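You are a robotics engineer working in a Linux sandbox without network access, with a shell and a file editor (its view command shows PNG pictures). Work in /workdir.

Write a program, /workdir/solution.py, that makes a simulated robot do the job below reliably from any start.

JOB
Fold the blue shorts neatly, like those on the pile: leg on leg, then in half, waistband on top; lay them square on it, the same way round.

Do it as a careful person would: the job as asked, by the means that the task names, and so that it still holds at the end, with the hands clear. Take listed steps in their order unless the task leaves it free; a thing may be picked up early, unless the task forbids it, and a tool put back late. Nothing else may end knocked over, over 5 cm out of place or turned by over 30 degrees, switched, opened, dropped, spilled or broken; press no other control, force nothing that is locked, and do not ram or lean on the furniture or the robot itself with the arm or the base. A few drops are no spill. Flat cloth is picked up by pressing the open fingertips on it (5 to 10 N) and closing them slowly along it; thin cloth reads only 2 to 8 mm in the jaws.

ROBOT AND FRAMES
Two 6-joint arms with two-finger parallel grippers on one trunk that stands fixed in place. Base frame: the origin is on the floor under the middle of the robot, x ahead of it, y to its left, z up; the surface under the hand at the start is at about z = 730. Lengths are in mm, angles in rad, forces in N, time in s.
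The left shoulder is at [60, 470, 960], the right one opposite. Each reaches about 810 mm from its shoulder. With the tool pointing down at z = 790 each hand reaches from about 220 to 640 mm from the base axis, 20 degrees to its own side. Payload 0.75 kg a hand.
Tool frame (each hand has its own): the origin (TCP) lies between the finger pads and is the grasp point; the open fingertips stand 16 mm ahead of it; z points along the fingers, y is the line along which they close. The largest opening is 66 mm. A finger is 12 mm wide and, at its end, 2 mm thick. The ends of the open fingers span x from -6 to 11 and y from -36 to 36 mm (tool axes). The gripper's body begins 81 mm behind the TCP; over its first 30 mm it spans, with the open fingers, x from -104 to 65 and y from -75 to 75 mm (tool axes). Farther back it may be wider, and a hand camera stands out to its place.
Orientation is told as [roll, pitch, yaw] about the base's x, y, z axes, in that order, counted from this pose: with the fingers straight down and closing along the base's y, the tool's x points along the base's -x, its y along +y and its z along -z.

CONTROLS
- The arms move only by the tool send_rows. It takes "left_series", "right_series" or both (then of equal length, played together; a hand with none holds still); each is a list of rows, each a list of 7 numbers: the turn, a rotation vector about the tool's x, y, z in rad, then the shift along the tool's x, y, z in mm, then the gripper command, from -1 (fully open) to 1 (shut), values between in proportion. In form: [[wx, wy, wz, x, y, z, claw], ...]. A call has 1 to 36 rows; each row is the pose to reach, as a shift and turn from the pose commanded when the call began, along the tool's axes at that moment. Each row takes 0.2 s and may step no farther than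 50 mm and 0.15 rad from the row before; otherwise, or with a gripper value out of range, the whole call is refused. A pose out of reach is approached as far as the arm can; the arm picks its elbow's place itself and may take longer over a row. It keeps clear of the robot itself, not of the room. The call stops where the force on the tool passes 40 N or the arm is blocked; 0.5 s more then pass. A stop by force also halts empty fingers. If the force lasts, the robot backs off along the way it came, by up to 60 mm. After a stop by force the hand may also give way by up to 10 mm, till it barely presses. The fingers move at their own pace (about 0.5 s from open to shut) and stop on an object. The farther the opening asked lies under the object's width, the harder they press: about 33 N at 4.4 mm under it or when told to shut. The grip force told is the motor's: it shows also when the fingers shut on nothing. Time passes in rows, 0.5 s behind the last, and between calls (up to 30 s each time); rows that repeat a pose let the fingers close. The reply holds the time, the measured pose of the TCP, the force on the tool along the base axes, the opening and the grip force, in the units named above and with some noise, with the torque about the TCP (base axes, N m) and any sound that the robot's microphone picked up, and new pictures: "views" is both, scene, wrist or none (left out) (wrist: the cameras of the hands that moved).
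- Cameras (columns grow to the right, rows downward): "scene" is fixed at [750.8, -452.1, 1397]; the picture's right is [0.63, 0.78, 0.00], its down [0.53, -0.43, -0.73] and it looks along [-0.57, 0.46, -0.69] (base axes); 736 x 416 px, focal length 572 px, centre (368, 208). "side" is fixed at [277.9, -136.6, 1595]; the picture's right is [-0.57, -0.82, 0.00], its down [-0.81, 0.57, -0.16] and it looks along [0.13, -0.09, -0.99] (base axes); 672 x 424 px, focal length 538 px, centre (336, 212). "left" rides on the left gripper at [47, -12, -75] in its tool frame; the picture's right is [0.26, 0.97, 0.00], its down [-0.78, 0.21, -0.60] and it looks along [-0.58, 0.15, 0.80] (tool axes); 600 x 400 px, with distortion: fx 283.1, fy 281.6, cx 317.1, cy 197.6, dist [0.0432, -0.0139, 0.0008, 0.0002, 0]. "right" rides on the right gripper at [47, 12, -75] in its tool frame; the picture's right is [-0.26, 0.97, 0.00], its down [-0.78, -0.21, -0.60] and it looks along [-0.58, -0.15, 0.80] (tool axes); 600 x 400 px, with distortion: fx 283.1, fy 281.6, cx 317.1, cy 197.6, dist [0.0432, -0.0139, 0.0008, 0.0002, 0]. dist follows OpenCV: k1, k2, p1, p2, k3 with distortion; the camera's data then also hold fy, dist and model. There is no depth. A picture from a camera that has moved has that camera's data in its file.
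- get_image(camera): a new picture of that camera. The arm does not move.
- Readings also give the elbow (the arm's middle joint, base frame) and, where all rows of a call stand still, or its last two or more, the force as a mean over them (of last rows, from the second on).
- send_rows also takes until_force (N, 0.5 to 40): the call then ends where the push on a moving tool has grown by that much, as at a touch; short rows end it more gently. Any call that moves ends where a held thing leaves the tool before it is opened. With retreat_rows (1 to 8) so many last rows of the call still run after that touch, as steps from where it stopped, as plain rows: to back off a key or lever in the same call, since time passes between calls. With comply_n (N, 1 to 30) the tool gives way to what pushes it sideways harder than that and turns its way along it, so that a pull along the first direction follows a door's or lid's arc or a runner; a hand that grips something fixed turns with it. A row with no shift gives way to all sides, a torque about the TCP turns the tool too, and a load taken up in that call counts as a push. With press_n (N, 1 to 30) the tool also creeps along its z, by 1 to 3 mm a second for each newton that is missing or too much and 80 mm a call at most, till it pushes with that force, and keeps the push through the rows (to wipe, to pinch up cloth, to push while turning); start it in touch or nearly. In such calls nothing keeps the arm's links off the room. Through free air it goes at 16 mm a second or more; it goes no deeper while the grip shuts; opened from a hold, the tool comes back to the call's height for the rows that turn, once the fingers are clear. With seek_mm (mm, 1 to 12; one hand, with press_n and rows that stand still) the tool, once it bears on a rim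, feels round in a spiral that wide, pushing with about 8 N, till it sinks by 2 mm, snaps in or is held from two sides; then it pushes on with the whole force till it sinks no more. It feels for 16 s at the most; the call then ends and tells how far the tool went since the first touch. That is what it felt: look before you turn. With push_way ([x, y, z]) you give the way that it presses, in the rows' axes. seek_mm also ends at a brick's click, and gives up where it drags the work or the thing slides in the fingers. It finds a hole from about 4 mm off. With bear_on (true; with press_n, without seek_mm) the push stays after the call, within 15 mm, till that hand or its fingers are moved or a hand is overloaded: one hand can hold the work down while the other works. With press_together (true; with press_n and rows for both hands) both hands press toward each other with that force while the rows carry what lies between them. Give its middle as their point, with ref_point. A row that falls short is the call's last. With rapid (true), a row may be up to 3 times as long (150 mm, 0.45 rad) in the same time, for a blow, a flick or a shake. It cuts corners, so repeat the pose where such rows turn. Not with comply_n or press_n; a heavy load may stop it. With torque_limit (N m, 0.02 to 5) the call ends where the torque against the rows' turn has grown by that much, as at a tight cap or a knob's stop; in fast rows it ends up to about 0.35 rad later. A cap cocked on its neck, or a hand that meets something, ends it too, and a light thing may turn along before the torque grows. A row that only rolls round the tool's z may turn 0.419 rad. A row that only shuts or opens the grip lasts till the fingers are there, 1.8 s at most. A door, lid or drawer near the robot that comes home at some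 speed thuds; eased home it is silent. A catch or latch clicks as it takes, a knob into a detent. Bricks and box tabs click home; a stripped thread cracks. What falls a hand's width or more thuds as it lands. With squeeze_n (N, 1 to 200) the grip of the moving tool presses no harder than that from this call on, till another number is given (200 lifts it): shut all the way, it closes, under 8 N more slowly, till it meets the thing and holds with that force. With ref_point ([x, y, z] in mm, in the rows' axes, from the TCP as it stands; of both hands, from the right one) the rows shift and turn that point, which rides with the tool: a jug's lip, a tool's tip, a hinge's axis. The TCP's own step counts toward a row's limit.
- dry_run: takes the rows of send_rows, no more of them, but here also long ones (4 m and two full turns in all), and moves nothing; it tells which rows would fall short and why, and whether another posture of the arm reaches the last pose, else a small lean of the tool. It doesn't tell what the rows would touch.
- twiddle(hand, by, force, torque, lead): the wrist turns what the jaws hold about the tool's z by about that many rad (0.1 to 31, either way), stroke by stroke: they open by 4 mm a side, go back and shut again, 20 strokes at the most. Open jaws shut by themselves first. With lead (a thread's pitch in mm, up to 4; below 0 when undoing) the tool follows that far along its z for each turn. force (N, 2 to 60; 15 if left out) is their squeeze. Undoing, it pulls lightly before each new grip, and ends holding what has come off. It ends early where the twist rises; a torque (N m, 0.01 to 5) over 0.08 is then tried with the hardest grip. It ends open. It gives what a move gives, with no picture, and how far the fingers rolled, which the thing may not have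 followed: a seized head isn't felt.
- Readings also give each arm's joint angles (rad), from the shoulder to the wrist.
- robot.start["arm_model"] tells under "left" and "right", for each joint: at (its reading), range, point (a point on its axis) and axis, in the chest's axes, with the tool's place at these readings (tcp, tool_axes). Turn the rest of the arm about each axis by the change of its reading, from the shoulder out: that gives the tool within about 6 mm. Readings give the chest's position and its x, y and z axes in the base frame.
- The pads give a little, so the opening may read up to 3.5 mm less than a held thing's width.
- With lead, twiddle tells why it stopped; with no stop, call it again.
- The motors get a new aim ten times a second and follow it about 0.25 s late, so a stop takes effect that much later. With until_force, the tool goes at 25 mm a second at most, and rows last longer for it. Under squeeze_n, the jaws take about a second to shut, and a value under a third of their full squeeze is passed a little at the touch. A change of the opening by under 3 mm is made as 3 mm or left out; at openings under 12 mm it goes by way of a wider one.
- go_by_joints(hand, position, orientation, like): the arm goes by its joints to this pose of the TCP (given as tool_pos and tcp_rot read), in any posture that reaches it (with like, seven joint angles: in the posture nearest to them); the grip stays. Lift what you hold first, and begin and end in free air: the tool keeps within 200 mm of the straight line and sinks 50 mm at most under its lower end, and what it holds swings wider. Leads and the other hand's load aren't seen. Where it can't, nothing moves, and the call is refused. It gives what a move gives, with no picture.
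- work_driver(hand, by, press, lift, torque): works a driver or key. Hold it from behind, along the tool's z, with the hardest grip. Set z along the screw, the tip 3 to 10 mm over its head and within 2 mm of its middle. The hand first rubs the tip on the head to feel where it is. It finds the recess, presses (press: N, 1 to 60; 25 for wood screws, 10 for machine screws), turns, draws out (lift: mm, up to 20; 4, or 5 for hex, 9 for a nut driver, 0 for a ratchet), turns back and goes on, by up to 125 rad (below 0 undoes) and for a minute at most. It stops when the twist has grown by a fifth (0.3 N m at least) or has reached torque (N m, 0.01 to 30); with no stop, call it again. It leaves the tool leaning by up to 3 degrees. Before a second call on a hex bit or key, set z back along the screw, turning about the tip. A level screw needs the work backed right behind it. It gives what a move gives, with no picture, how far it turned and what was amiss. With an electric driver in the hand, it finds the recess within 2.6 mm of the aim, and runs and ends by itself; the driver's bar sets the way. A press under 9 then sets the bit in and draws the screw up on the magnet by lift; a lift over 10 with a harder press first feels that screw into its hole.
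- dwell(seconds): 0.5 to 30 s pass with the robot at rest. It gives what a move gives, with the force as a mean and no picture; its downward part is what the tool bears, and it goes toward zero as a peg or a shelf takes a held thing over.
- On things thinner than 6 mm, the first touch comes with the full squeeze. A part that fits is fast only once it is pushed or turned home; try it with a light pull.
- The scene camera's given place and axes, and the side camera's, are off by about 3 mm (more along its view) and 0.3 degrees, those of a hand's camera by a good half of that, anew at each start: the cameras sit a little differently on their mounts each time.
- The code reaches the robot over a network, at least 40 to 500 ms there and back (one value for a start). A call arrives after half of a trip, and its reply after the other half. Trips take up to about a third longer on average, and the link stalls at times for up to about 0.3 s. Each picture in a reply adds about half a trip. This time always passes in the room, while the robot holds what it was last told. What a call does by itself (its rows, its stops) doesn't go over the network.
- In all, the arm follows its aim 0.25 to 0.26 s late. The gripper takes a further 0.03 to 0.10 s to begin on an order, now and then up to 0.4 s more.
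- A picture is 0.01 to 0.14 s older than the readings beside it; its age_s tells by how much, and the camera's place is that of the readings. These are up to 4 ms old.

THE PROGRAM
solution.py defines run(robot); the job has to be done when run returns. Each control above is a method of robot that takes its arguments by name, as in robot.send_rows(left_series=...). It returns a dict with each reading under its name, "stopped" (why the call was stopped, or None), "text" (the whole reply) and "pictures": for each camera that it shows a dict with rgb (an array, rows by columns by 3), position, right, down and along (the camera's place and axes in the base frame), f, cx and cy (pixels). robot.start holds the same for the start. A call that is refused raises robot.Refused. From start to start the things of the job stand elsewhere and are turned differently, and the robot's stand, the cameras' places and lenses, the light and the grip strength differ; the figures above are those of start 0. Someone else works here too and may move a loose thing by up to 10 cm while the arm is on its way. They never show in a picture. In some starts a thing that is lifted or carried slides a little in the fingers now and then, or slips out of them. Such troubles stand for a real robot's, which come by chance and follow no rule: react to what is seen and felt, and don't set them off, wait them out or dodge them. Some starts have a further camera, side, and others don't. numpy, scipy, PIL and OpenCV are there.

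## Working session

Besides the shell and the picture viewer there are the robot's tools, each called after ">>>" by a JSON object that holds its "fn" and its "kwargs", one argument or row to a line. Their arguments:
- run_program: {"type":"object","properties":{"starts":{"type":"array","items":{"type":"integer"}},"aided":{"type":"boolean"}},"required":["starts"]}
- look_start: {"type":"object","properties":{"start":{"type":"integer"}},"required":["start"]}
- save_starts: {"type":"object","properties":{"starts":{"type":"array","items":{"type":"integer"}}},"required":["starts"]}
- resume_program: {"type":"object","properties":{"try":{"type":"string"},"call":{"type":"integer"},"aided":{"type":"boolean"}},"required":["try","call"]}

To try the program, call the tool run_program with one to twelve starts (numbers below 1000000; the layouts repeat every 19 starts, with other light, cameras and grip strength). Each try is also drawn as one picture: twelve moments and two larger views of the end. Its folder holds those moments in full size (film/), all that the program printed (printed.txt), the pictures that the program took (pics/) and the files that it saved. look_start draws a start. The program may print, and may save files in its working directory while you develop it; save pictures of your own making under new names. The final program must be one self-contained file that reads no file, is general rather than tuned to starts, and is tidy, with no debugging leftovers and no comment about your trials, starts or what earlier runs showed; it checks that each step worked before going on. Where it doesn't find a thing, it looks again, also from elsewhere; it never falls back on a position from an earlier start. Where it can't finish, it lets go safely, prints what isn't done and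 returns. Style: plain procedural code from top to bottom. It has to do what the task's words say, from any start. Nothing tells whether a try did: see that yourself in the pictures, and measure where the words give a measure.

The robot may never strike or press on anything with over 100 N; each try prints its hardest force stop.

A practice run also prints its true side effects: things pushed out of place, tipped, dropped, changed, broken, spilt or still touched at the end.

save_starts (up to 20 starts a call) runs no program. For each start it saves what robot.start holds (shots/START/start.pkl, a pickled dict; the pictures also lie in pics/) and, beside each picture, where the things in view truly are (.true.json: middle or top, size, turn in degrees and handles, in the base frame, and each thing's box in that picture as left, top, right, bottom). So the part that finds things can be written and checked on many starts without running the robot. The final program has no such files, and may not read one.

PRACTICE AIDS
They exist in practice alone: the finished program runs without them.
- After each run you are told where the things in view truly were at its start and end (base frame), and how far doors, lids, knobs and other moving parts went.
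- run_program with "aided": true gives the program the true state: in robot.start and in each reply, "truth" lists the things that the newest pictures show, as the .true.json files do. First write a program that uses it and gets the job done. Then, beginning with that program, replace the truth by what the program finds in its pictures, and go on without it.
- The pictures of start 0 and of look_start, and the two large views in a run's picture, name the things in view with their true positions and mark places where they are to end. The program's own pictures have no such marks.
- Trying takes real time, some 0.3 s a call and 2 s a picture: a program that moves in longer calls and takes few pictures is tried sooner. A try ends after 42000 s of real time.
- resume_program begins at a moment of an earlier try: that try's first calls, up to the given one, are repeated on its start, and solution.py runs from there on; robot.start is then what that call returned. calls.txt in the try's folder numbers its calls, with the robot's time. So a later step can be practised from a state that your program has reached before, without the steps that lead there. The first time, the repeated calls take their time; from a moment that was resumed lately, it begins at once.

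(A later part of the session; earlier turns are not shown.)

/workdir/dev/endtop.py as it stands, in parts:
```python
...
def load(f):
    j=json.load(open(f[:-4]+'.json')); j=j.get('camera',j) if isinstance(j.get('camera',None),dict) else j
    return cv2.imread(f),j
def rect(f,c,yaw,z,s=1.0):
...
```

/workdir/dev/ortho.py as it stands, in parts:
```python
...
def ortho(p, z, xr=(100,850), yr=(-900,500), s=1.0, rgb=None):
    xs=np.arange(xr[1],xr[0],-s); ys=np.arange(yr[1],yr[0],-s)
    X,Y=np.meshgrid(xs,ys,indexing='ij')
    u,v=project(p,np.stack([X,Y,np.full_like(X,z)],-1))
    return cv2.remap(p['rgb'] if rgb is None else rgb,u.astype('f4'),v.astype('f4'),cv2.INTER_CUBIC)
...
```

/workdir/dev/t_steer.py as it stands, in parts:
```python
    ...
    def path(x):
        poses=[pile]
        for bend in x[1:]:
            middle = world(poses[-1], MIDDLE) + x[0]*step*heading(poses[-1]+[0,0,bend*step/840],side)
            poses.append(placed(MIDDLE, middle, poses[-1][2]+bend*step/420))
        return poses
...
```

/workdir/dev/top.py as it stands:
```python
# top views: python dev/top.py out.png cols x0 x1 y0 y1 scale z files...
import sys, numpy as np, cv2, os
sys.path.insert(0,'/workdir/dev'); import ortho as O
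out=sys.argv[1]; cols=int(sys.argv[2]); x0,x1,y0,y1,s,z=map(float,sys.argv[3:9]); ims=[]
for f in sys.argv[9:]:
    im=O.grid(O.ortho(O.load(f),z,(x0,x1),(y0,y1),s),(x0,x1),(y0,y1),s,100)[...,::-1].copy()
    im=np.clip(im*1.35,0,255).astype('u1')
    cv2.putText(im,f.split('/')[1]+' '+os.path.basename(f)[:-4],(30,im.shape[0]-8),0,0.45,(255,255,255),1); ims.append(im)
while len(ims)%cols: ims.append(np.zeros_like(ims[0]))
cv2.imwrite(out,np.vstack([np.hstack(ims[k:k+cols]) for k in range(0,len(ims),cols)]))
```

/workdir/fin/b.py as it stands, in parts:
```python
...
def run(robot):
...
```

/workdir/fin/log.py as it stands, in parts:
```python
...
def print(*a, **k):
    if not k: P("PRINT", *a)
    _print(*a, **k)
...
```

View /workdir/pics/e_side.png

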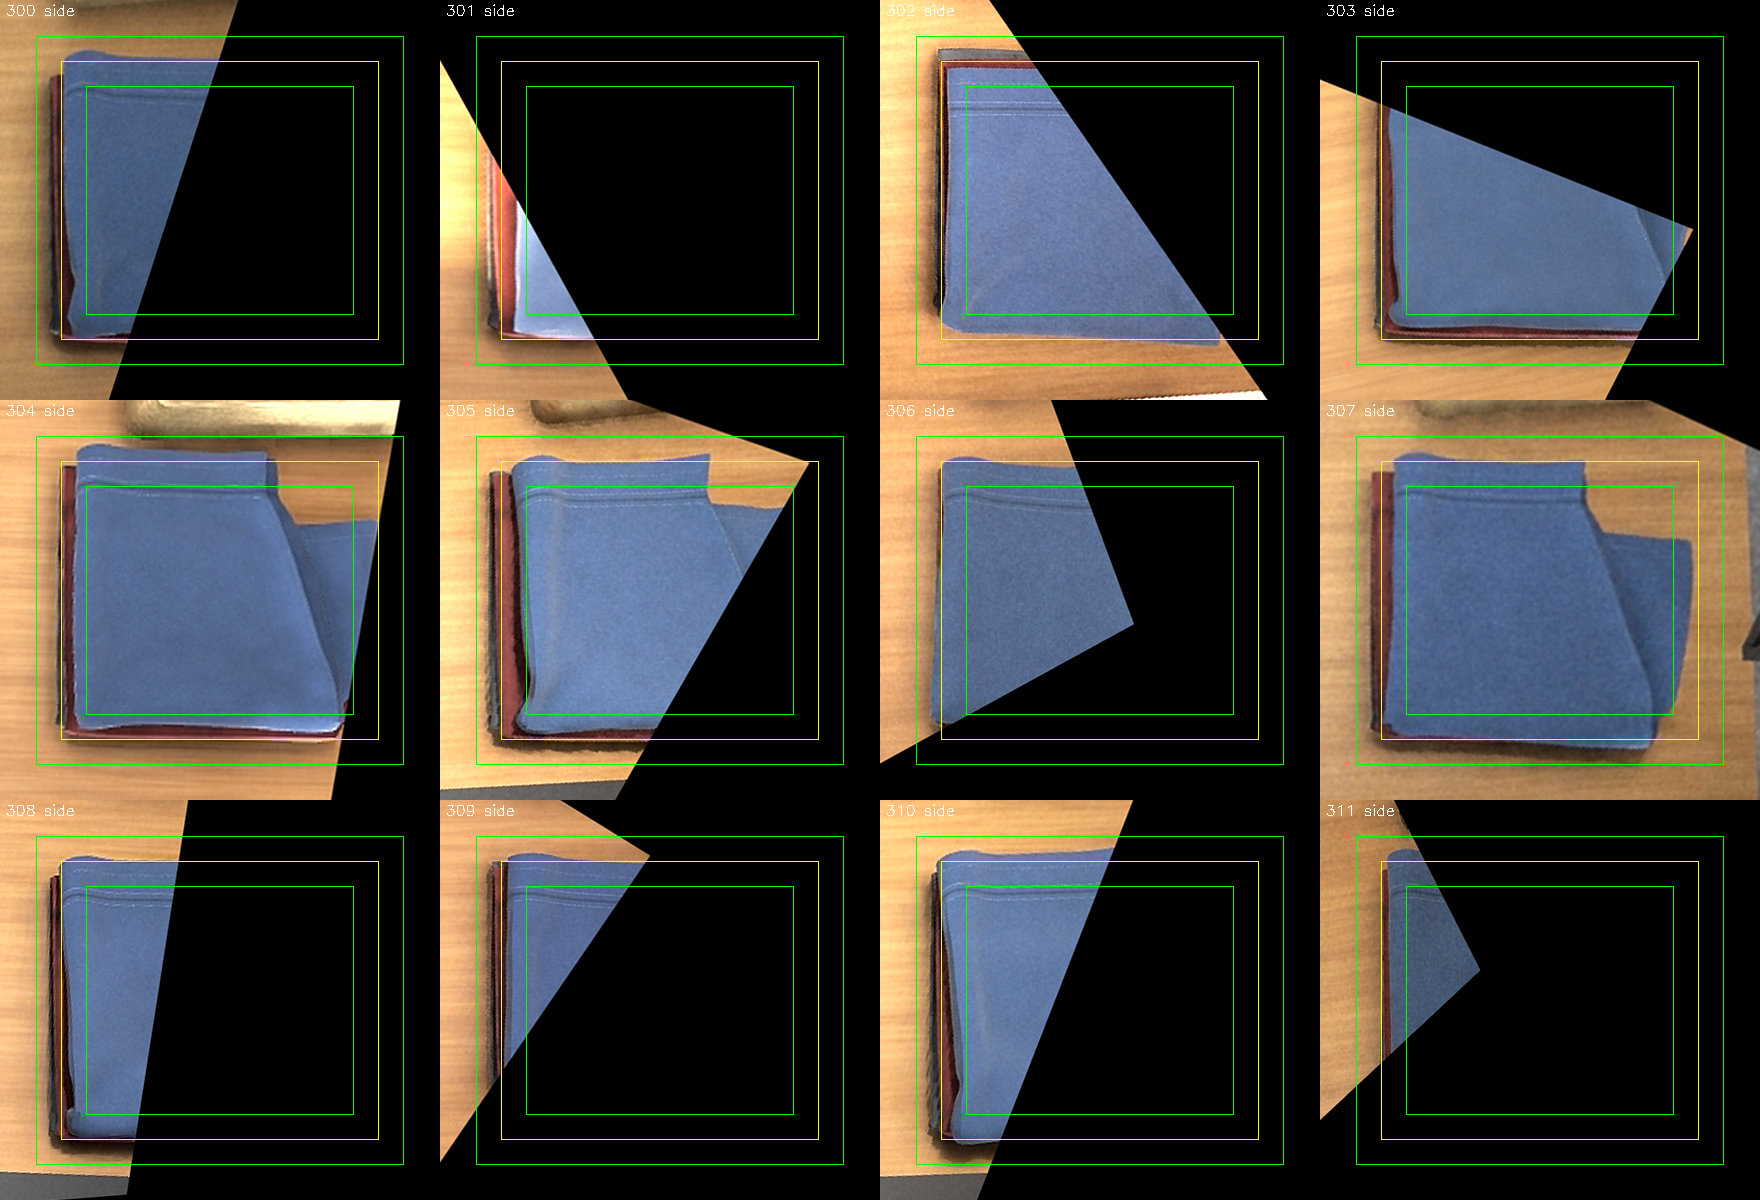

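View /workdir/pics/e_scene.png

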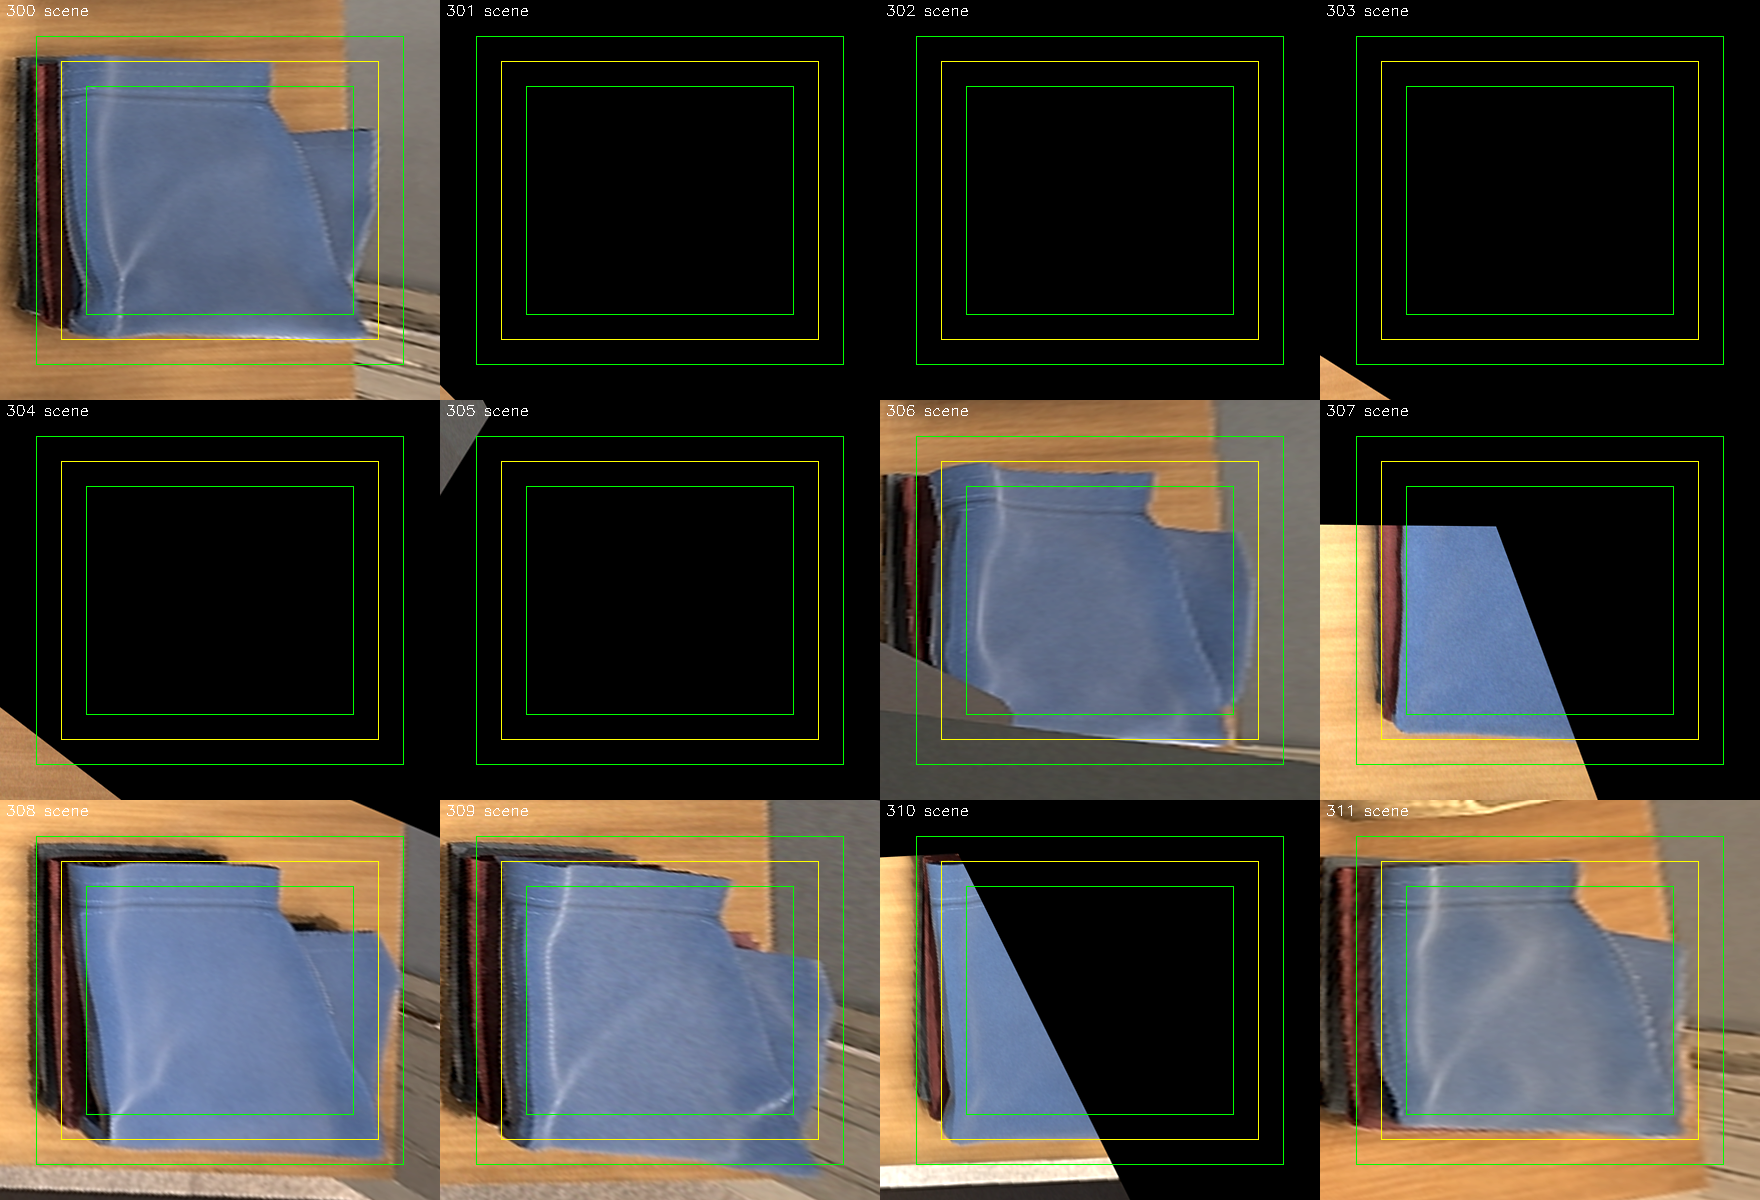

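```bash
cd /workdir && cat > dev/laid.py <<'E'
# overhead views just after laying (unaided runs): the last side picture that follows a two-hand look
import sys,glob,os,subprocess
r=sys.argv[1]; fs=[]
for k in sys.argv[2:]:
    P=sorted(glob.glob(f'/workdir/runs/{r}_start{k}/pics/*.png'))
    i=max(j for j,p in enumerate(P) if p.endswith('_left.png'))
    s=[p for p in P[i:i+6] if p.endswith('_side.png')]
    fs.append(os.path.relpath(s[0] if s else [p for p in P[i:i+6] if p.endswith('_right.png')][-1],'/workdir'))
print(fs)
subprocess.run(['python','dev/top.py','pics/t.png','4','190','610','-450','10','1.0','772']+fs)
E
python dev/laid.py 044 300 301 302 303 304 305 306 307 308 309 310 311
```

```text
['runs/044_start300/pics/111_side.png', 'runs/044_start301/pics/101_side.png', 'runs/044_start302/pics/103_side.png', 'runs/044_start303/pics/113_side.png', 'runs/044_start304/pics/120_side.png', 'runs/044_start305/pics/102_side.png', 'runs/044_start306/pics/106_side.png', 'runs/044_start307/pics/108_side.png', 'runs/044_start308/pics/111_side.png', 'runs/044_start309/pics/103_side.png', 'runs/044_start310/pics/116_side.png', 'runs/044_start311/pics/102_side.png']
```

View /workdir/pics/t.png

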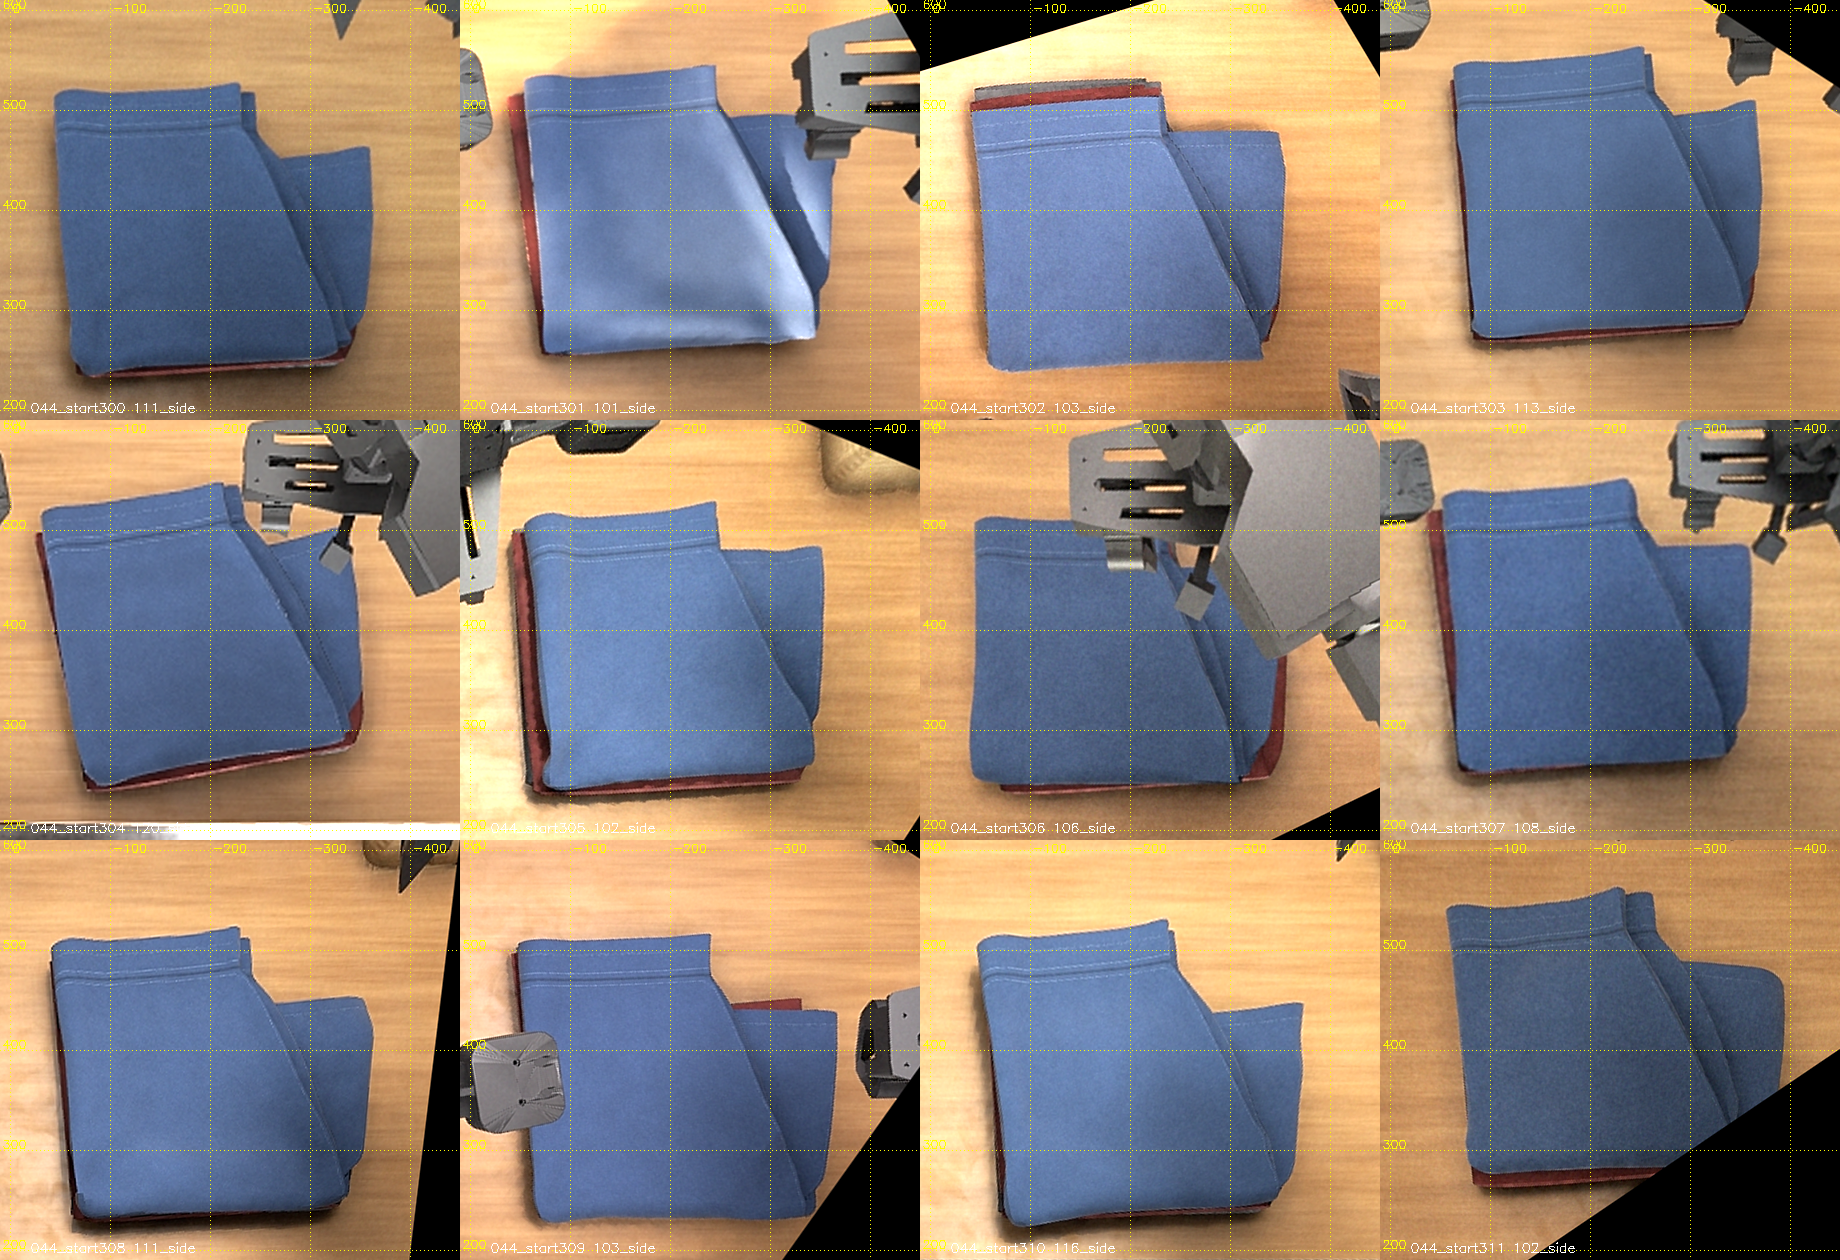

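```bash
cd /workdir && cat > dev/size.py <<'E'
import sys,glob,os,numpy as np,cv2
sys.path.insert(0,'/workdir/dev'); import ortho as O
r=sys.argv[1]
for k in sys.argv[2:]:
    P=sorted(glob.glob(f'/workdir/runs/{r}_start{k}/pics/*.png'))
    i=max(j for j,p in enumerate(P) if p.endswith('_left.png'))
    s=[p for p in P[i:i+6] if p.endswith('_side.png')]
    if not s: print(k,'no side'); continue
    im=O.ortho(O.load(s[0]),772,(150,650),(-480,30),1.0).astype('f4')
    b=np.log(im[...,2]+4)-np.log(im[...,0]+4)
    ref=np.median(b[230:300,170:260]); m=((b>ref-0.38)&(im.max(2)>25)).astype('u1')
    m=cv2.morphologyEx(m,cv2.MORPH_OPEN,np.ones((5,5),'u1'))
    n,l=cv2.connectedComponents(m); m=(l==l[260,210]).astype('u1')
    (c,(w,h),a)=cv2.minAreaRect(np.argwhere(m)[:,::-1].astype('f4'))
    print(k,'size %.0f x %.0f'%(max(w,h),min(w,h)),'area',m.sum())
E
python dev/size.py 044 300 301 302 303 304 305 306 307 308 309 310 311; ls runs/044_start311/pics/*.png | xargs -n1 basename | tr '\n' ' '
```

```text
300 size 311 x 283 area 75295
301 size 305 x 281 area 74212
302 size 308 x 267 area 73852
303 size 299 x 279 area 73418
304 size 301 x 281 area 72855
305 size 292 x 276 area 70338
306 size 304 x 265 area 65024
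307 size 302 x 283 area 74242
308 size 313 x 286 area 74735
309 size 315 x 284 area 72948
310 size 316 x 291 area 75531
311 size 326 x 280 area 73315
000_left.png 000_right.png 000_scene.png 000_side.png 001_left.png 001_right.png 002_left.png 002_right.png 004_left.png 004_right.png 005_left.png 005_right.png 006_scene.png 007_side.png 008_left.png 008_right.png 017_left.png 017_right.png 018_scene.png 019_side.png 020_left.png 020_right.png 027_left.png 027_right.png 028_scene.png 029_side.png 030_left.png 030_right.png 038_left.png 038_right.png 038_scene.png 039_left.png 039_right.png 039_scene.png 045_left.png 045_right.png 046_scene.png 047_side.png 048_left.png 048_right.png 055_left.png 055_right.png 056_scene.png 057_side.png 058_right.png 059_scene.png 060_side.png 067_right.png 069_scene.png 070_side.png 077_right.png 079_scene.png 080_side.png 081_left.png 081_right.png 087_right.png 088_left.png 088_right.png 088_scene.png 098_left.png 098_right.png 100_right.png 101_scene.png 102_side.png 104_right.png 105_scene.png 106_side.png 113_right.png 114_scene.png 115_side.png 122_right.png 123_scene.png 124_side.png 
```

>>> {"fn": "run_program", "kwargs": {
  "starts": [312,313,314,315,316,317,318,319,320,321,322,323]
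}}

```text
start 312: the program ran to its end; ended at 237 s after 101 calls; force stops 0; side effects: none; picture: runs/045_start312/film.png
truly, at the start (base frame, mm): blue shorts middle [428.0, -10.0, 733.0], its own corners (two of the hem, then the upper outer ends) [[190.0, 307.0, 736.0], [190.0, -327.0, 736.0], [670.0, -208.0, 737.0], [669.0, 185.0, 740.0]], the middle of its top edge [670.0, -10.0, 732.0], 100% lying open
truly, at the end (base frame, mm): blue shorts middle [364.0, -494.0, 771.0], its own corners (two of the hem, then the upper outer ends) [[441.0, -661.0, 763.0], [454.0, -674.0, 773.0], [514.0, -543.0, 766.0], [511.0, -539.0, 783.0]], the middle of its top edge [503.0, -350.0, 775.0], 31% lying open; folded red shorts middle [375.0, -511.0, 754.0], turned -87.0 degrees; folded grey shorts middle [367.0, -518.0, 738.0], turned -88.0 degrees; short hedge middle [511.0, 542.0, 746.0], turned -88.0 degrees; short hedge middle [563.0, 552.0, 746.0], turned -91.0 degrees

start 313: the program ran to its end; ended at 222 s after 101 calls; force stops 0; side effects: none; picture: runs/045_start313/film.png
truly, at the start (base frame, mm): blue shorts middle [428.0, 40.0, 733.0], its own corners (two of the hem, then the upper outer ends) [[190.0, 357.0, 736.0], [190.0, -277.0, 736.0], [670.0, -158.0, 737.0], [669.0, 235.0, 740.0]], the middle of its top edge [670.0, 40.0, 732.0], 100% lying open; folded red shorts middle [406.0, -462.0, 754.0], turned -87.0 degrees; folded grey shorts middle [399.0, -463.0, 738.0], turned -90.0 degrees
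truly, at the end (base frame, mm): blue shorts middle [389.0, -448.0, 771.0], its own corners (two of the hem, then the upper outer ends) [[434.0, -620.0, 761.0], [459.0, -634.0, 766.0], [545.0, -509.0, 765.0], [537.0, -489.0, 791.0]], the middle of its top edge [539.0, -311.0, 766.0], 32% lying open; folded red shorts middle [404.0, -465.0, 754.0], turned -88.0 degrees; folded grey shorts middle [396.0, -475.0, 738.0], turned -90.0 degrees; short hedge middle [355.0, 595.0, 746.0], turned -92.0 degrees; short hedge middle [407.0, 590.0, 746.0], turned -93.0 degrees; short hedge middle [459.0, 600.0, 746.0], turned -88.0 degrees; short hedge middle [511.0, 592.0, 746.0], turned -88.0 degrees

start 314: the program ran to its end; ended at 207 s after 104 calls; force stops 0; side effects: none; picture: runs/045_start314/film.png
truly, at the start (base frame, mm): blue shorts middle [428.0, 40.0, 733.0], its own corners (two of the hem, then the upper outer ends) [[190.0, 357.0, 736.0], [190.0, -277.0, 736.0], [670.0, -158.0, 737.0], [669.0, 235.0, 740.0]], the middle of its top edge [670.0, 40.0, 732.0], 100% lying open; folded red shorts middle [390.0, -485.0, 754.0], turned -82.0 degrees; folded grey shorts middle [383.0, -482.0, 738.0], turned -85.0 degrees
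truly, at the end (base frame, mm): blue shorts middle [379.0, -470.0, 772.0], its own corners (two of the hem, then the upper outer ends) [[472.0, -629.0, 764.0], [490.0, -630.0, 763.0], [528.0, -513.0, 763.0], [527.0, -500.0, 785.0]], the middle of its top edge [499.0, -319.0, 768.0], 30% lying open; folded red shorts middle [385.0, -487.0, 754.0], turned -82.0 degrees; folded grey shorts middle [379.0, -492.0, 738.0], turned -83.0 degrees; short hedge middle [355.0, 595.0, 746.0], turned -92.0 degrees; short hedge middle [407.0, 590.0, 746.0], turned -93.0 degrees

start 315: the program ran to its end; ended at 208 s after 103 calls; force stops 0; side effects: none; picture: runs/045_start315/film.png
truly, at the start (base frame, mm): blue shorts middle [428.0, -10.0, 733.0], its own corners (two of the hem, then the upper outer ends) [[190.0, 307.0, 736.0], [190.0, -327.0, 736.0], [670.0, -208.0, 737.0], [669.0, 185.0, 740.0]], the middle of its top edge [670.0, -10.0, 732.0], 100% lying open
truly, at the end (base frame, mm): blue shorts middle [411.0, -496.0, 771.0], its own corners (two of the hem, then the upper outer ends) [[493.0, -656.0, 763.0], [498.0, -675.0, 760.0], [568.0, -541.0, 767.0], [563.0, -529.0, 785.0]], the middle of its top edge [546.0, -346.0, 768.0], 31% lying open; folded red shorts middle [428.0, -522.0, 754.0], turned -83.0 degrees; folded grey shorts middle [421.0, -527.0, 738.0], turned -85.0 degrees

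start 316: the program ran to its end; ended at 275 s after 115 calls; force stops 0; side effects: none; picture: runs/045_start316/film.png
truly, at the start (base frame, mm): blue shorts middle [478.0, -60.0, 733.0], its own corners (two of the hem, then the upper outer ends) [[240.0, 257.0, 736.0], [240.0, -377.0, 736.0], [720.0, -258.0, 737.0], [719.0, 135.0, 740.0]], the middle of its top edge [720.0, -60.0, 732.0], 100% lying open
truly, at the end (base frame, mm): blue shorts middle [442.0, -566.0, 771.0], its own corners (two of the hem, then the upper outer ends) [[522.0, -716.0, 763.0], [540.0, -731.0, 776.0], [583.0, -626.0, 764.0], [588.0, -626.0, 780.0]], the middle of its top edge [588.0, -430.0, 768.0], 31% lying open; folded red shorts middle [448.0, -587.0, 754.0], turned -91.0 degrees; short hedge middle [405.0, 495.0, 746.0], turned -92.0 degrees; short hedge middle [457.0, 490.0, 746.0], turned -93.0 degrees; folded grey shorts middle [439.0, -594.0, 738.0], turned -92.0 degrees; short hedge middle [509.0, 500.0, 746.0], turned -88.0 degrees; short hedge middle [561.0, 492.0, 746.0], turned -88.0 degrees; short hedge middle [613.0, 502.0, 746.0], turned -91.0 degrees

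start 317: the program ran to its end; ended at 208 s after 102 calls; force stops 0; side effects: none; picture: runs/045_start317/film.png
truly, at the start (base frame, mm): blue shorts middle [428.0, -110.0, 733.0], its own corners (two of the hem, then the upper outer ends) [[190.0, 207.0, 736.0], [190.0, -427.0, 736.0], [670.0, -308.0, 737.0], [669.0, 85.0, 740.0]], the middle of its top edge [670.0, -110.0, 732.0], 100% lying open; folded red shorts middle [397.0, -630.0, 754.0], turned -99.0 degrees; folded grey shorts middle [393.0, -622.0, 738.0], turned -102.0 degrees
truly, at the end (base frame, mm): blue shorts middle [390.0, -614.0, 771.0], its own corners (two of the hem, then the upper outer ends) [[441.0, -789.0, 761.0], [452.0, -796.0, 771.0], [511.0, -701.0, 764.0], [518.0, -695.0, 782.0]], the middle of its top edge [552.0, -513.0, 771.0], 30% lying open; short hedge middle [355.0, 445.0, 746.0], turned -92.0 degrees; short hedge middle [407.0, 440.0, 746.0], turned -93.0 degrees; folded red shorts middle [391.0, -637.0, 754.0], turned -99.0 degrees; short hedge middle [459.0, 450.0, 746.0], turned -88.0 degrees; folded grey shorts middle [384.0, -638.0, 738.0], turned -101.0 degrees; short hedge middle [511.0, 442.0, 746.0], turned -88.0 degrees; short hedge middle [563.0, 452.0, 746.0], turned -91.0 degrees; short hedge middle [615.0, 445.0, 746.0], turned -88.0 degrees

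start 318: the program ran to its end; ended at 242 s after 103 calls; force stops 0; side effects: none; picture: runs/045_start318/film.png
truly, at the start (base frame, mm): blue shorts middle [497.0, -59.0, 733.0], its own corners (two of the hem, then the upper outer ends) [[273.0, 268.0, 737.0], [246.0, -365.0, 737.0], [730.0, -268.0, 737.0], [746.0, 125.0, 741.0]], the middle of its top edge [739.0, -69.0, 732.0], 100% lying open; folded red shorts middle [451.0, -621.0, 754.0], turned -98.0 degrees; folded grey shorts middle [445.0, -614.0, 738.0], turned -100.0 degrees
truly, at the end (base frame, mm): blue shorts middle [455.0, -611.0, 771.0], its own corners (two of the hem, then the upper outer ends) [[495.0, -780.0, 760.0], [498.0, -795.0, 758.0], [595.0, -700.0, 755.0], [592.0, -693.0, 775.0]], the middle of its top edge [627.0, -508.0, 771.0], 30% lying open; short hedge middle [405.0, 445.0, 746.0], turned -92.0 degrees; short hedge middle [457.0, 440.0, 746.0], turned -93.0 degrees; folded red shorts middle [457.0, -624.0, 754.0], turned -100.0 degrees; folded grey shorts middle [450.0, -624.0, 738.0], turned -101.0 degrees; short hedge middle [509.0, 450.0, 746.0], turned -88.0 degrees; short hedge middle [561.0, 442.0, 746.0], turned -88.0 degrees; short hedge middle [613.0, 452.0, 746.0], turned -91.0 degrees

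start 319: the program ran to its end; ended at 214 s after 115 calls; force stops 0; side effects: none; picture: runs/045_start319/film.png
truly, at the start (base frame, mm): blue shorts middle [428.0, -110.0, 733.0], its own corners (two of the hem, then the upper outer ends) [[190.0, 207.0, 736.0], [190.0, -427.0, 736.0], [670.0, -308.0, 737.0], [669.0, 85.0, 740.0]], the middle of its top edge [670.0, -110.0, 732.0], 100% lying open
truly, at the end (base frame, mm): blue shorts middle [382.0, -645.0, 771.0], its own corners (two of the hem, then the upper outer ends) [[427.0, -809.0, 763.0], [451.0, -819.0, 765.0], [521.0, -728.0, 764.0], [530.0, -709.0, 784.0]], the middle of its top edge [546.0, -530.0, 760.0], 31% lying open; short hedge middle [355.0, 445.0, 746.0], turned -92.0 degrees; short hedge middle [407.0, 440.0, 746.0], turned -93.0 degrees; short hedge middle [459.0, 450.0, 746.0], turned -88.0 degrees; folded red shorts middle [390.0, -657.0, 754.0], turned -92.0 degrees; short hedge middle [511.0, 442.0, 746.0], turned -88.0 degrees; folded grey shorts middle [381.0, -663.0, 738.0], turned -94.0 degrees; short hedge middle [563.0, 452.0, 746.0], turned -91.0 degrees; short hedge middle [615.0, 445.0, 746.0], turned -88.0 degrees

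start 320: the program ran to its end; ended at 237 s after 117 calls; force stops 0; side effects: none; picture: runs/045_start320/film.png
truly, at the start (base frame, mm): blue shorts middle [428.0, -110.0, 733.0], its own corners (two of the hem, then the upper outer ends) [[190.0, 207.0, 736.0], [190.0, -427.0, 736.0], [670.0, -308.0, 737.0], [669.0, 85.0, 740.0]], the middle of its top edge [670.0, -110.0, 732.0], 100% lying open
truly, at the end (base frame, mm): blue shorts middle [416.0, -643.0, 771.0], its own corners (two of the hem, then the upper outer ends) [[488.0, -800.0, 764.0], [508.0, -806.0, 779.0], [569.0, -701.0, 766.0], [570.0, -682.0, 783.0]], the middle of its top edge [559.0, -504.0, 763.0], 31% lying open; short hedge middle [355.0, 445.0, 746.0], turned -92.0 degrees; short hedge middle [407.0, 440.0, 746.0], turned -93.0 degrees; short hedge middle [459.0, 450.0, 746.0], turned -88.0 degrees; folded red shorts middle [423.0, -663.0, 754.0], turned -88.0 degrees; short hedge middle [511.0, 442.0, 746.0], turned -88.0 degrees; folded grey shorts middle [415.0, -670.0, 738.0], turned -90.0 degrees; short hedge middle [563.0, 452.0, 746.0], turned -91.0 degrees; short hedge middle [615.0, 445.0, 746.0], turned -88.0 degrees

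start 321: the program ran to its end; ended at 215 s after 105 calls; force stops 0; side effects: none; picture: runs/045_start321/film.png
truly, at the start (base frame, mm): blue shorts middle [428.0, 40.0, 733.0], its own corners (two of the hem, then the upper outer ends) [[190.0, 357.0, 736.0], [190.0, -277.0, 736.0], [670.0, -158.0, 737.0], [669.0, 235.0, 740.0]], the middle of its top edge [670.0, 40.0, 732.0], 100% lying open; folded red shorts middle [385.0, -508.0, 754.0], turned -93.0 degrees
truly, at the end (base frame, mm): blue shorts middle [363.0, -500.0, 772.0], its own corners (two of the hem, then the upper outer ends) [[388.0, -661.0, 763.0], [427.0, -679.0, 758.0], [514.0, -561.0, 761.0], [518.0, -560.0, 780.0]], the middle of its top edge [524.0, -369.0, 775.0], 31% lying open; folded red shorts middle [377.0, -515.0, 754.0], turned -93.0 degrees; folded grey shorts middle [367.0, -518.0, 738.0], turned -96.0 degrees; short hedge middle [511.0, 592.0, 746.0], turned -88.0 degrees

start 322: the program ran to its end; ended at 236 s after 123 calls; force stops 0; side effects: none; picture: runs/045_start322/film.png
truly, at the start (base frame, mm): blue shorts middle [451.0, -1.0, 733.0], its own corners (two of the hem, then the upper outer ends) [[236.0, 332.0, 736.0], [192.0, -301.0, 736.0], [678.0, -215.0, 737.0], [705.0, 177.0, 741.0]], the middle of its top edge [692.0, -17.0, 732.0], 100% lying open; folded red shorts middle [396.0, -590.0, 754.0], turned -100.0 degrees; folded grey shorts middle [393.0, -581.0, 738.0], turned -103.0 degrees
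truly, at the end (base frame, mm): blue shorts middle [391.0, -577.0, 771.0], its own corners (two of the hem, then the upper outer ends) [[439.0, -741.0, 761.0], [452.0, -763.0, 767.0], [520.0, -659.0, 765.0], [535.0, -642.0, 781.0]], the middle of its top edge [551.0, -463.0, 760.0], 31% lying open; folded red shorts middle [389.0, -596.0, 754.0], turned -99.0 degrees; short hedge middle [355.0, 495.0, 746.0], turned -92.0 degrees; short hedge middle [407.0, 490.0, 746.0], turned -93.0 degrees; folded grey shorts middle [381.0, -595.0, 738.0], turned -101.0 degrees; short hedge middle [459.0, 500.0, 746.0], turned -88.0 degrees; short hedge middle [511.0, 492.0, 746.0], turned -88.0 degrees; short hedge middle [563.0, 502.0, 746.0], turned -91.0 degrees; short hedge middle [615.0, 495.0, 746.0], turned -88.0 degrees

start 323: the program ran to its end; ended at 191 s after 100 calls; force stops 0; side effects: none; picture: runs/045_start323/film.png
truly, at the start (base frame, mm): blue shorts middle [478.0, -110.0, 733.0], its own corners (two of the hem, then the upper outer ends) [[240.0, 207.0, 736.0], [240.0, -427.0, 736.0], [720.0, -308.0, 737.0], [719.0, 85.0, 740.0]], the middle of its top edge [720.0, -110.0, 732.0], 100% lying open; folded red shorts middle [492.0, -614.0, 754.0], turned -86.0 degrees; folded grey shorts middle [485.0, -614.0, 738.0], turned -89.0 degrees
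truly, at the end (base frame, mm): blue shorts middle [476.0, -610.0, 771.0], its own corners (two of the hem, then the upper outer ends) [[520.0, -779.0, 763.0], [557.0, -781.0, 765.0], [632.0, -670.0, 765.0], [634.0, -664.0, 784.0]], the middle of its top edge [634.0, -476.0, 771.0], 32% lying open; short hedge middle [405.0, 445.0, 746.0], turned -92.0 degrees; short hedge middle [457.0, 440.0, 746.0], turned -93.0 degrees; folded red shorts middle [495.0, -620.0, 754.0], turned -88.0 degrees; short hedge middle [509.0, 450.0, 746.0], turned -88.0 degrees; folded grey shorts middle [488.0, -629.0, 738.0], turned -90.0 degrees; short hedge middle [561.0, 442.0, 746.0], turned -88.0 degrees; short hedge middle [613.0, 452.0, 746.0], turned -91.0 degrees
```

```bash
cd /workdir && for d in runs/045_start*; do echo "== $d: $(wc -c < $d/printed.txt) bytes"; cat $d/printed.txt; done
cat > dev/t_045.py <<'E'
import numpy as np
D={
312:([364,-494],[[441,-661],[454,-674],[514,-543],[511,-539]],[503,-350],[375,-511],-87,[367,-518],None),
313:([389,-448],[[434,-620],[459,-634],[545,-509],[537,-489]],[539,-311],[404,-465],-88,[396,-475],([406,-462],[399,-463])),
314:([379,-470],[[472,-629],[490,-630],[528,-513],[527,-500]],[499,-319],[385,-487],-82,[379,-492],([390,-485],[383,-482])),
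315:([411,-496],[[493,-656],[498,-675],[568,-541],[563,-529]],[546,-346],[428,-522],-83,[421,-527],None),
316:([442,-566],[[522,-716],[540,-731],[583,-626],[588,-626]],[588,-430],[448,-587],-91,[439,-594],None),
317:([390,-614],[[441,-789],[452,-796],[511,-701],[518,-695]],[552,-513],[391,-637],-99,[384,-638],([397,-630],[393,-622])),
318:([455,-611],[[495,-780],[498,-795],[595,-700],[592,-693]],[627,-508],[457,-624],-100,[450,-624],([451,-621],[445,-614])),
319:([382,-645],[[427,-809],[451,-819],[521,-728],[530,-709]],[546,-530],[390,-657],-92,[381,-663],None),
320:([416,-643],[[488,-800],[508,-806],[569,-701],[570,-682]],[559,-504],[423,-663],-88,[415,-670],None),
321:([363,-500],[[388,-661],[427,-679],[514,-561],[518,-560]],[524,-369],[377,-515],-93,[367,-518],None),
322:([391,-577],[[439,-741],[452,-763],[520,-659],[535,-642]],[551,-463],[389,-596],-99,[381,-595],([396,-590],[393,-581])),
323:([476,-610],[[520,-779],[557,-781],[632,-670],[634,-664]],[634,-476],[495,-620],-88,[488,-629],([492,-614],[485,-614])),
}
for k,(m,O,N,r,y,g,h) in D.items():
    a=np.radians(y+90); A=np.array([[np.cos(a),np.sin(a)],[-np.sin(a),np.cos(a)]])
    L=lambda p:((np.array(p,float)-r)@A.T).round().astype(int).tolist()
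    print(k,'mid',L(m),'neck',L(N),'hem',L(O[:2]),'waist',L(O[2:]),'pile moved',None if h is None else (round(float(np.hypot(*(np.array(r)-h[0])))),round(float(np.hypot(*(np.array(g)-h[1]))))))
E
python dev/t_045.py; S="312 313 314 315 316 317 318 319 320 321 322 323"; python dev/size.py 045 $S; python dev/laid.py 045 $S
python - <<'E'
import sys,glob,numpy as np,cv2,io,contextlib
sys.path.insert(0,'/workdir/dev'); import endtop as E
with contextlib.redirect_stdout(io.StringIO()): import t_045
ims=[]
for k,v in t_045.D.items():
    f=sorted(glob.glob(f'/workdir/runs/045_start{k}/pics/*_side.png'))
    if f: o,_,_=E.rect(f[-1],v[3],v[4],770)
    else: o=np.zeros((400,440,3),'u1')
    cv2.putText(o,f'{k}',(5,15),0,0.5,(255,255,255),1); ims.append(o)
cv2.imwrite('/workdir/pics/e_side.png',np.vstack([np.hstack(ims[i:i+4]) for i in (0,4,8)]))
ims=[]
for k in range(312,324):
    c=cv2.imread(f'/workdir/runs/045_start{k}/film.png')[600:900,820:1260].copy()
    c=np.clip(c*1.3,0,255).astype('u1'); cv2.putText(c,str(k),(10,290),0,0.9,(255,255,255),2); ims.append(c)
cv2.imwrite('/workdir/pics/e1.png',np.vstack([np.hstack(ims[i:i+4]) for i in (0,4,8)]))
E
```

```text
== runs/045_start312: 0 bytes
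== runs/045_start313: 0 bytes
== runs/045_start314: 0 bytes
== runs/045_start315: 0 bytes
== runs/045_start316: 0 bytes
== runs/045_start317: 0 bytes
== runs/045_start318: 0 bytes
== runs/045_start319: 0 bytes
== runs/045_start320: 0 bytes
== runs/045_start321: 0 bytes
== runs/045_start322: 0 bytes
== runs/045_start323: 0 bytes
312 mid [-10, 18] neck [136, 154] hem [[58, -153], [70, -167]] waist [[137, -39], [134, -35]] pile moved None
313 mid [-14, 18] neck [140, 149] hem [[25, -156], [49, -171]] waist [[139, -49], [132, -29]] pile moved (4, 12)
314 mid [-4, 18] neck [136, 150] hem [[66, -153], [84, -156]] waist [[138, -46], [139, -33]] pile moved (5, 11)
315 mid [-14, 28] neck [139, 160] hem [[48, -141], [51, -160]] waist [[137, -36], [133, -23]] pile moved None
316 mid [-6, 21] neck [137, 159] hem [[76, -128], [94, -142]] waist [[136, -37], [141, -37]] pile moved None
317 mid [-5, 23] neck [140, 148] hem [[73, -142], [85, -147]] waist [[129, -44], [135, -37]] pile moved (9, 18)
318 mid [-4, 12] neck [147, 144] hem [[65, -147], [70, -161]] waist [[149, -51], [145, -45]] pile moved (7, 11)
319 mid [-8, 12] neck [151, 132] hem [[42, -151], [67, -160]] waist [[133, -66], [142, -47]] pile moved None
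320 mid [-6, 20] neck [141, 154] hem [[60, -139], [80, -146]] waist [[145, -43], [146, -24]] pile moved None
321 mid [-15, 14] neck [139, 153] hem [[19, -145], [59, -161]] waist [[139, -39], [143, -38]] pile moved None
322 mid [-1, 19] neck [139, 157] hem [[72, -135], [88, -155]] waist [[139, -42], [151, -23]] pile moved (9, 18)
323 mid [-19, 11] neck [144, 139] hem [[19, -160], [56, -163]] waist [[135, -55], [137, -49]] pile moved (7, 15)
312 size 321 x 273 area 72884
313 size 321 x 282 area 75439
314 size 304 x 273 area 65072
315 size 316 x 265 area 66153
316 size 301 x 280 area 72584
317 size 297 x 272 area 71256
318 size 298 x 282 area 69050
319 size 301 x 284 area 74015
320 size 303 x 280 area 71910
321 size 305 x 287 area 74073
322 size 311 x 277 area 71978
323 size 300 x 294 area 74525
['runs/045_start312/pics/100_side.png', 'runs/045_start313/pics/101_side.png', 'runs/045_start314/pics/103_side.png', 'runs/045_start315/pics/104_side.png', 'runs/045_start316/pics/118_side.png', 'runs/045_start317/pics/101_side.png', 'runs/045_start318/pics/105_side.png', 'runs/045_start319/pics/114_side.png', 'runs/045_start320/pics/119_side.png', 'runs/045_start321/pics/105_side.png', 'runs/045_start322/pics/124_side.png', 'runs/045_start323/pics/098_side.png']
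```

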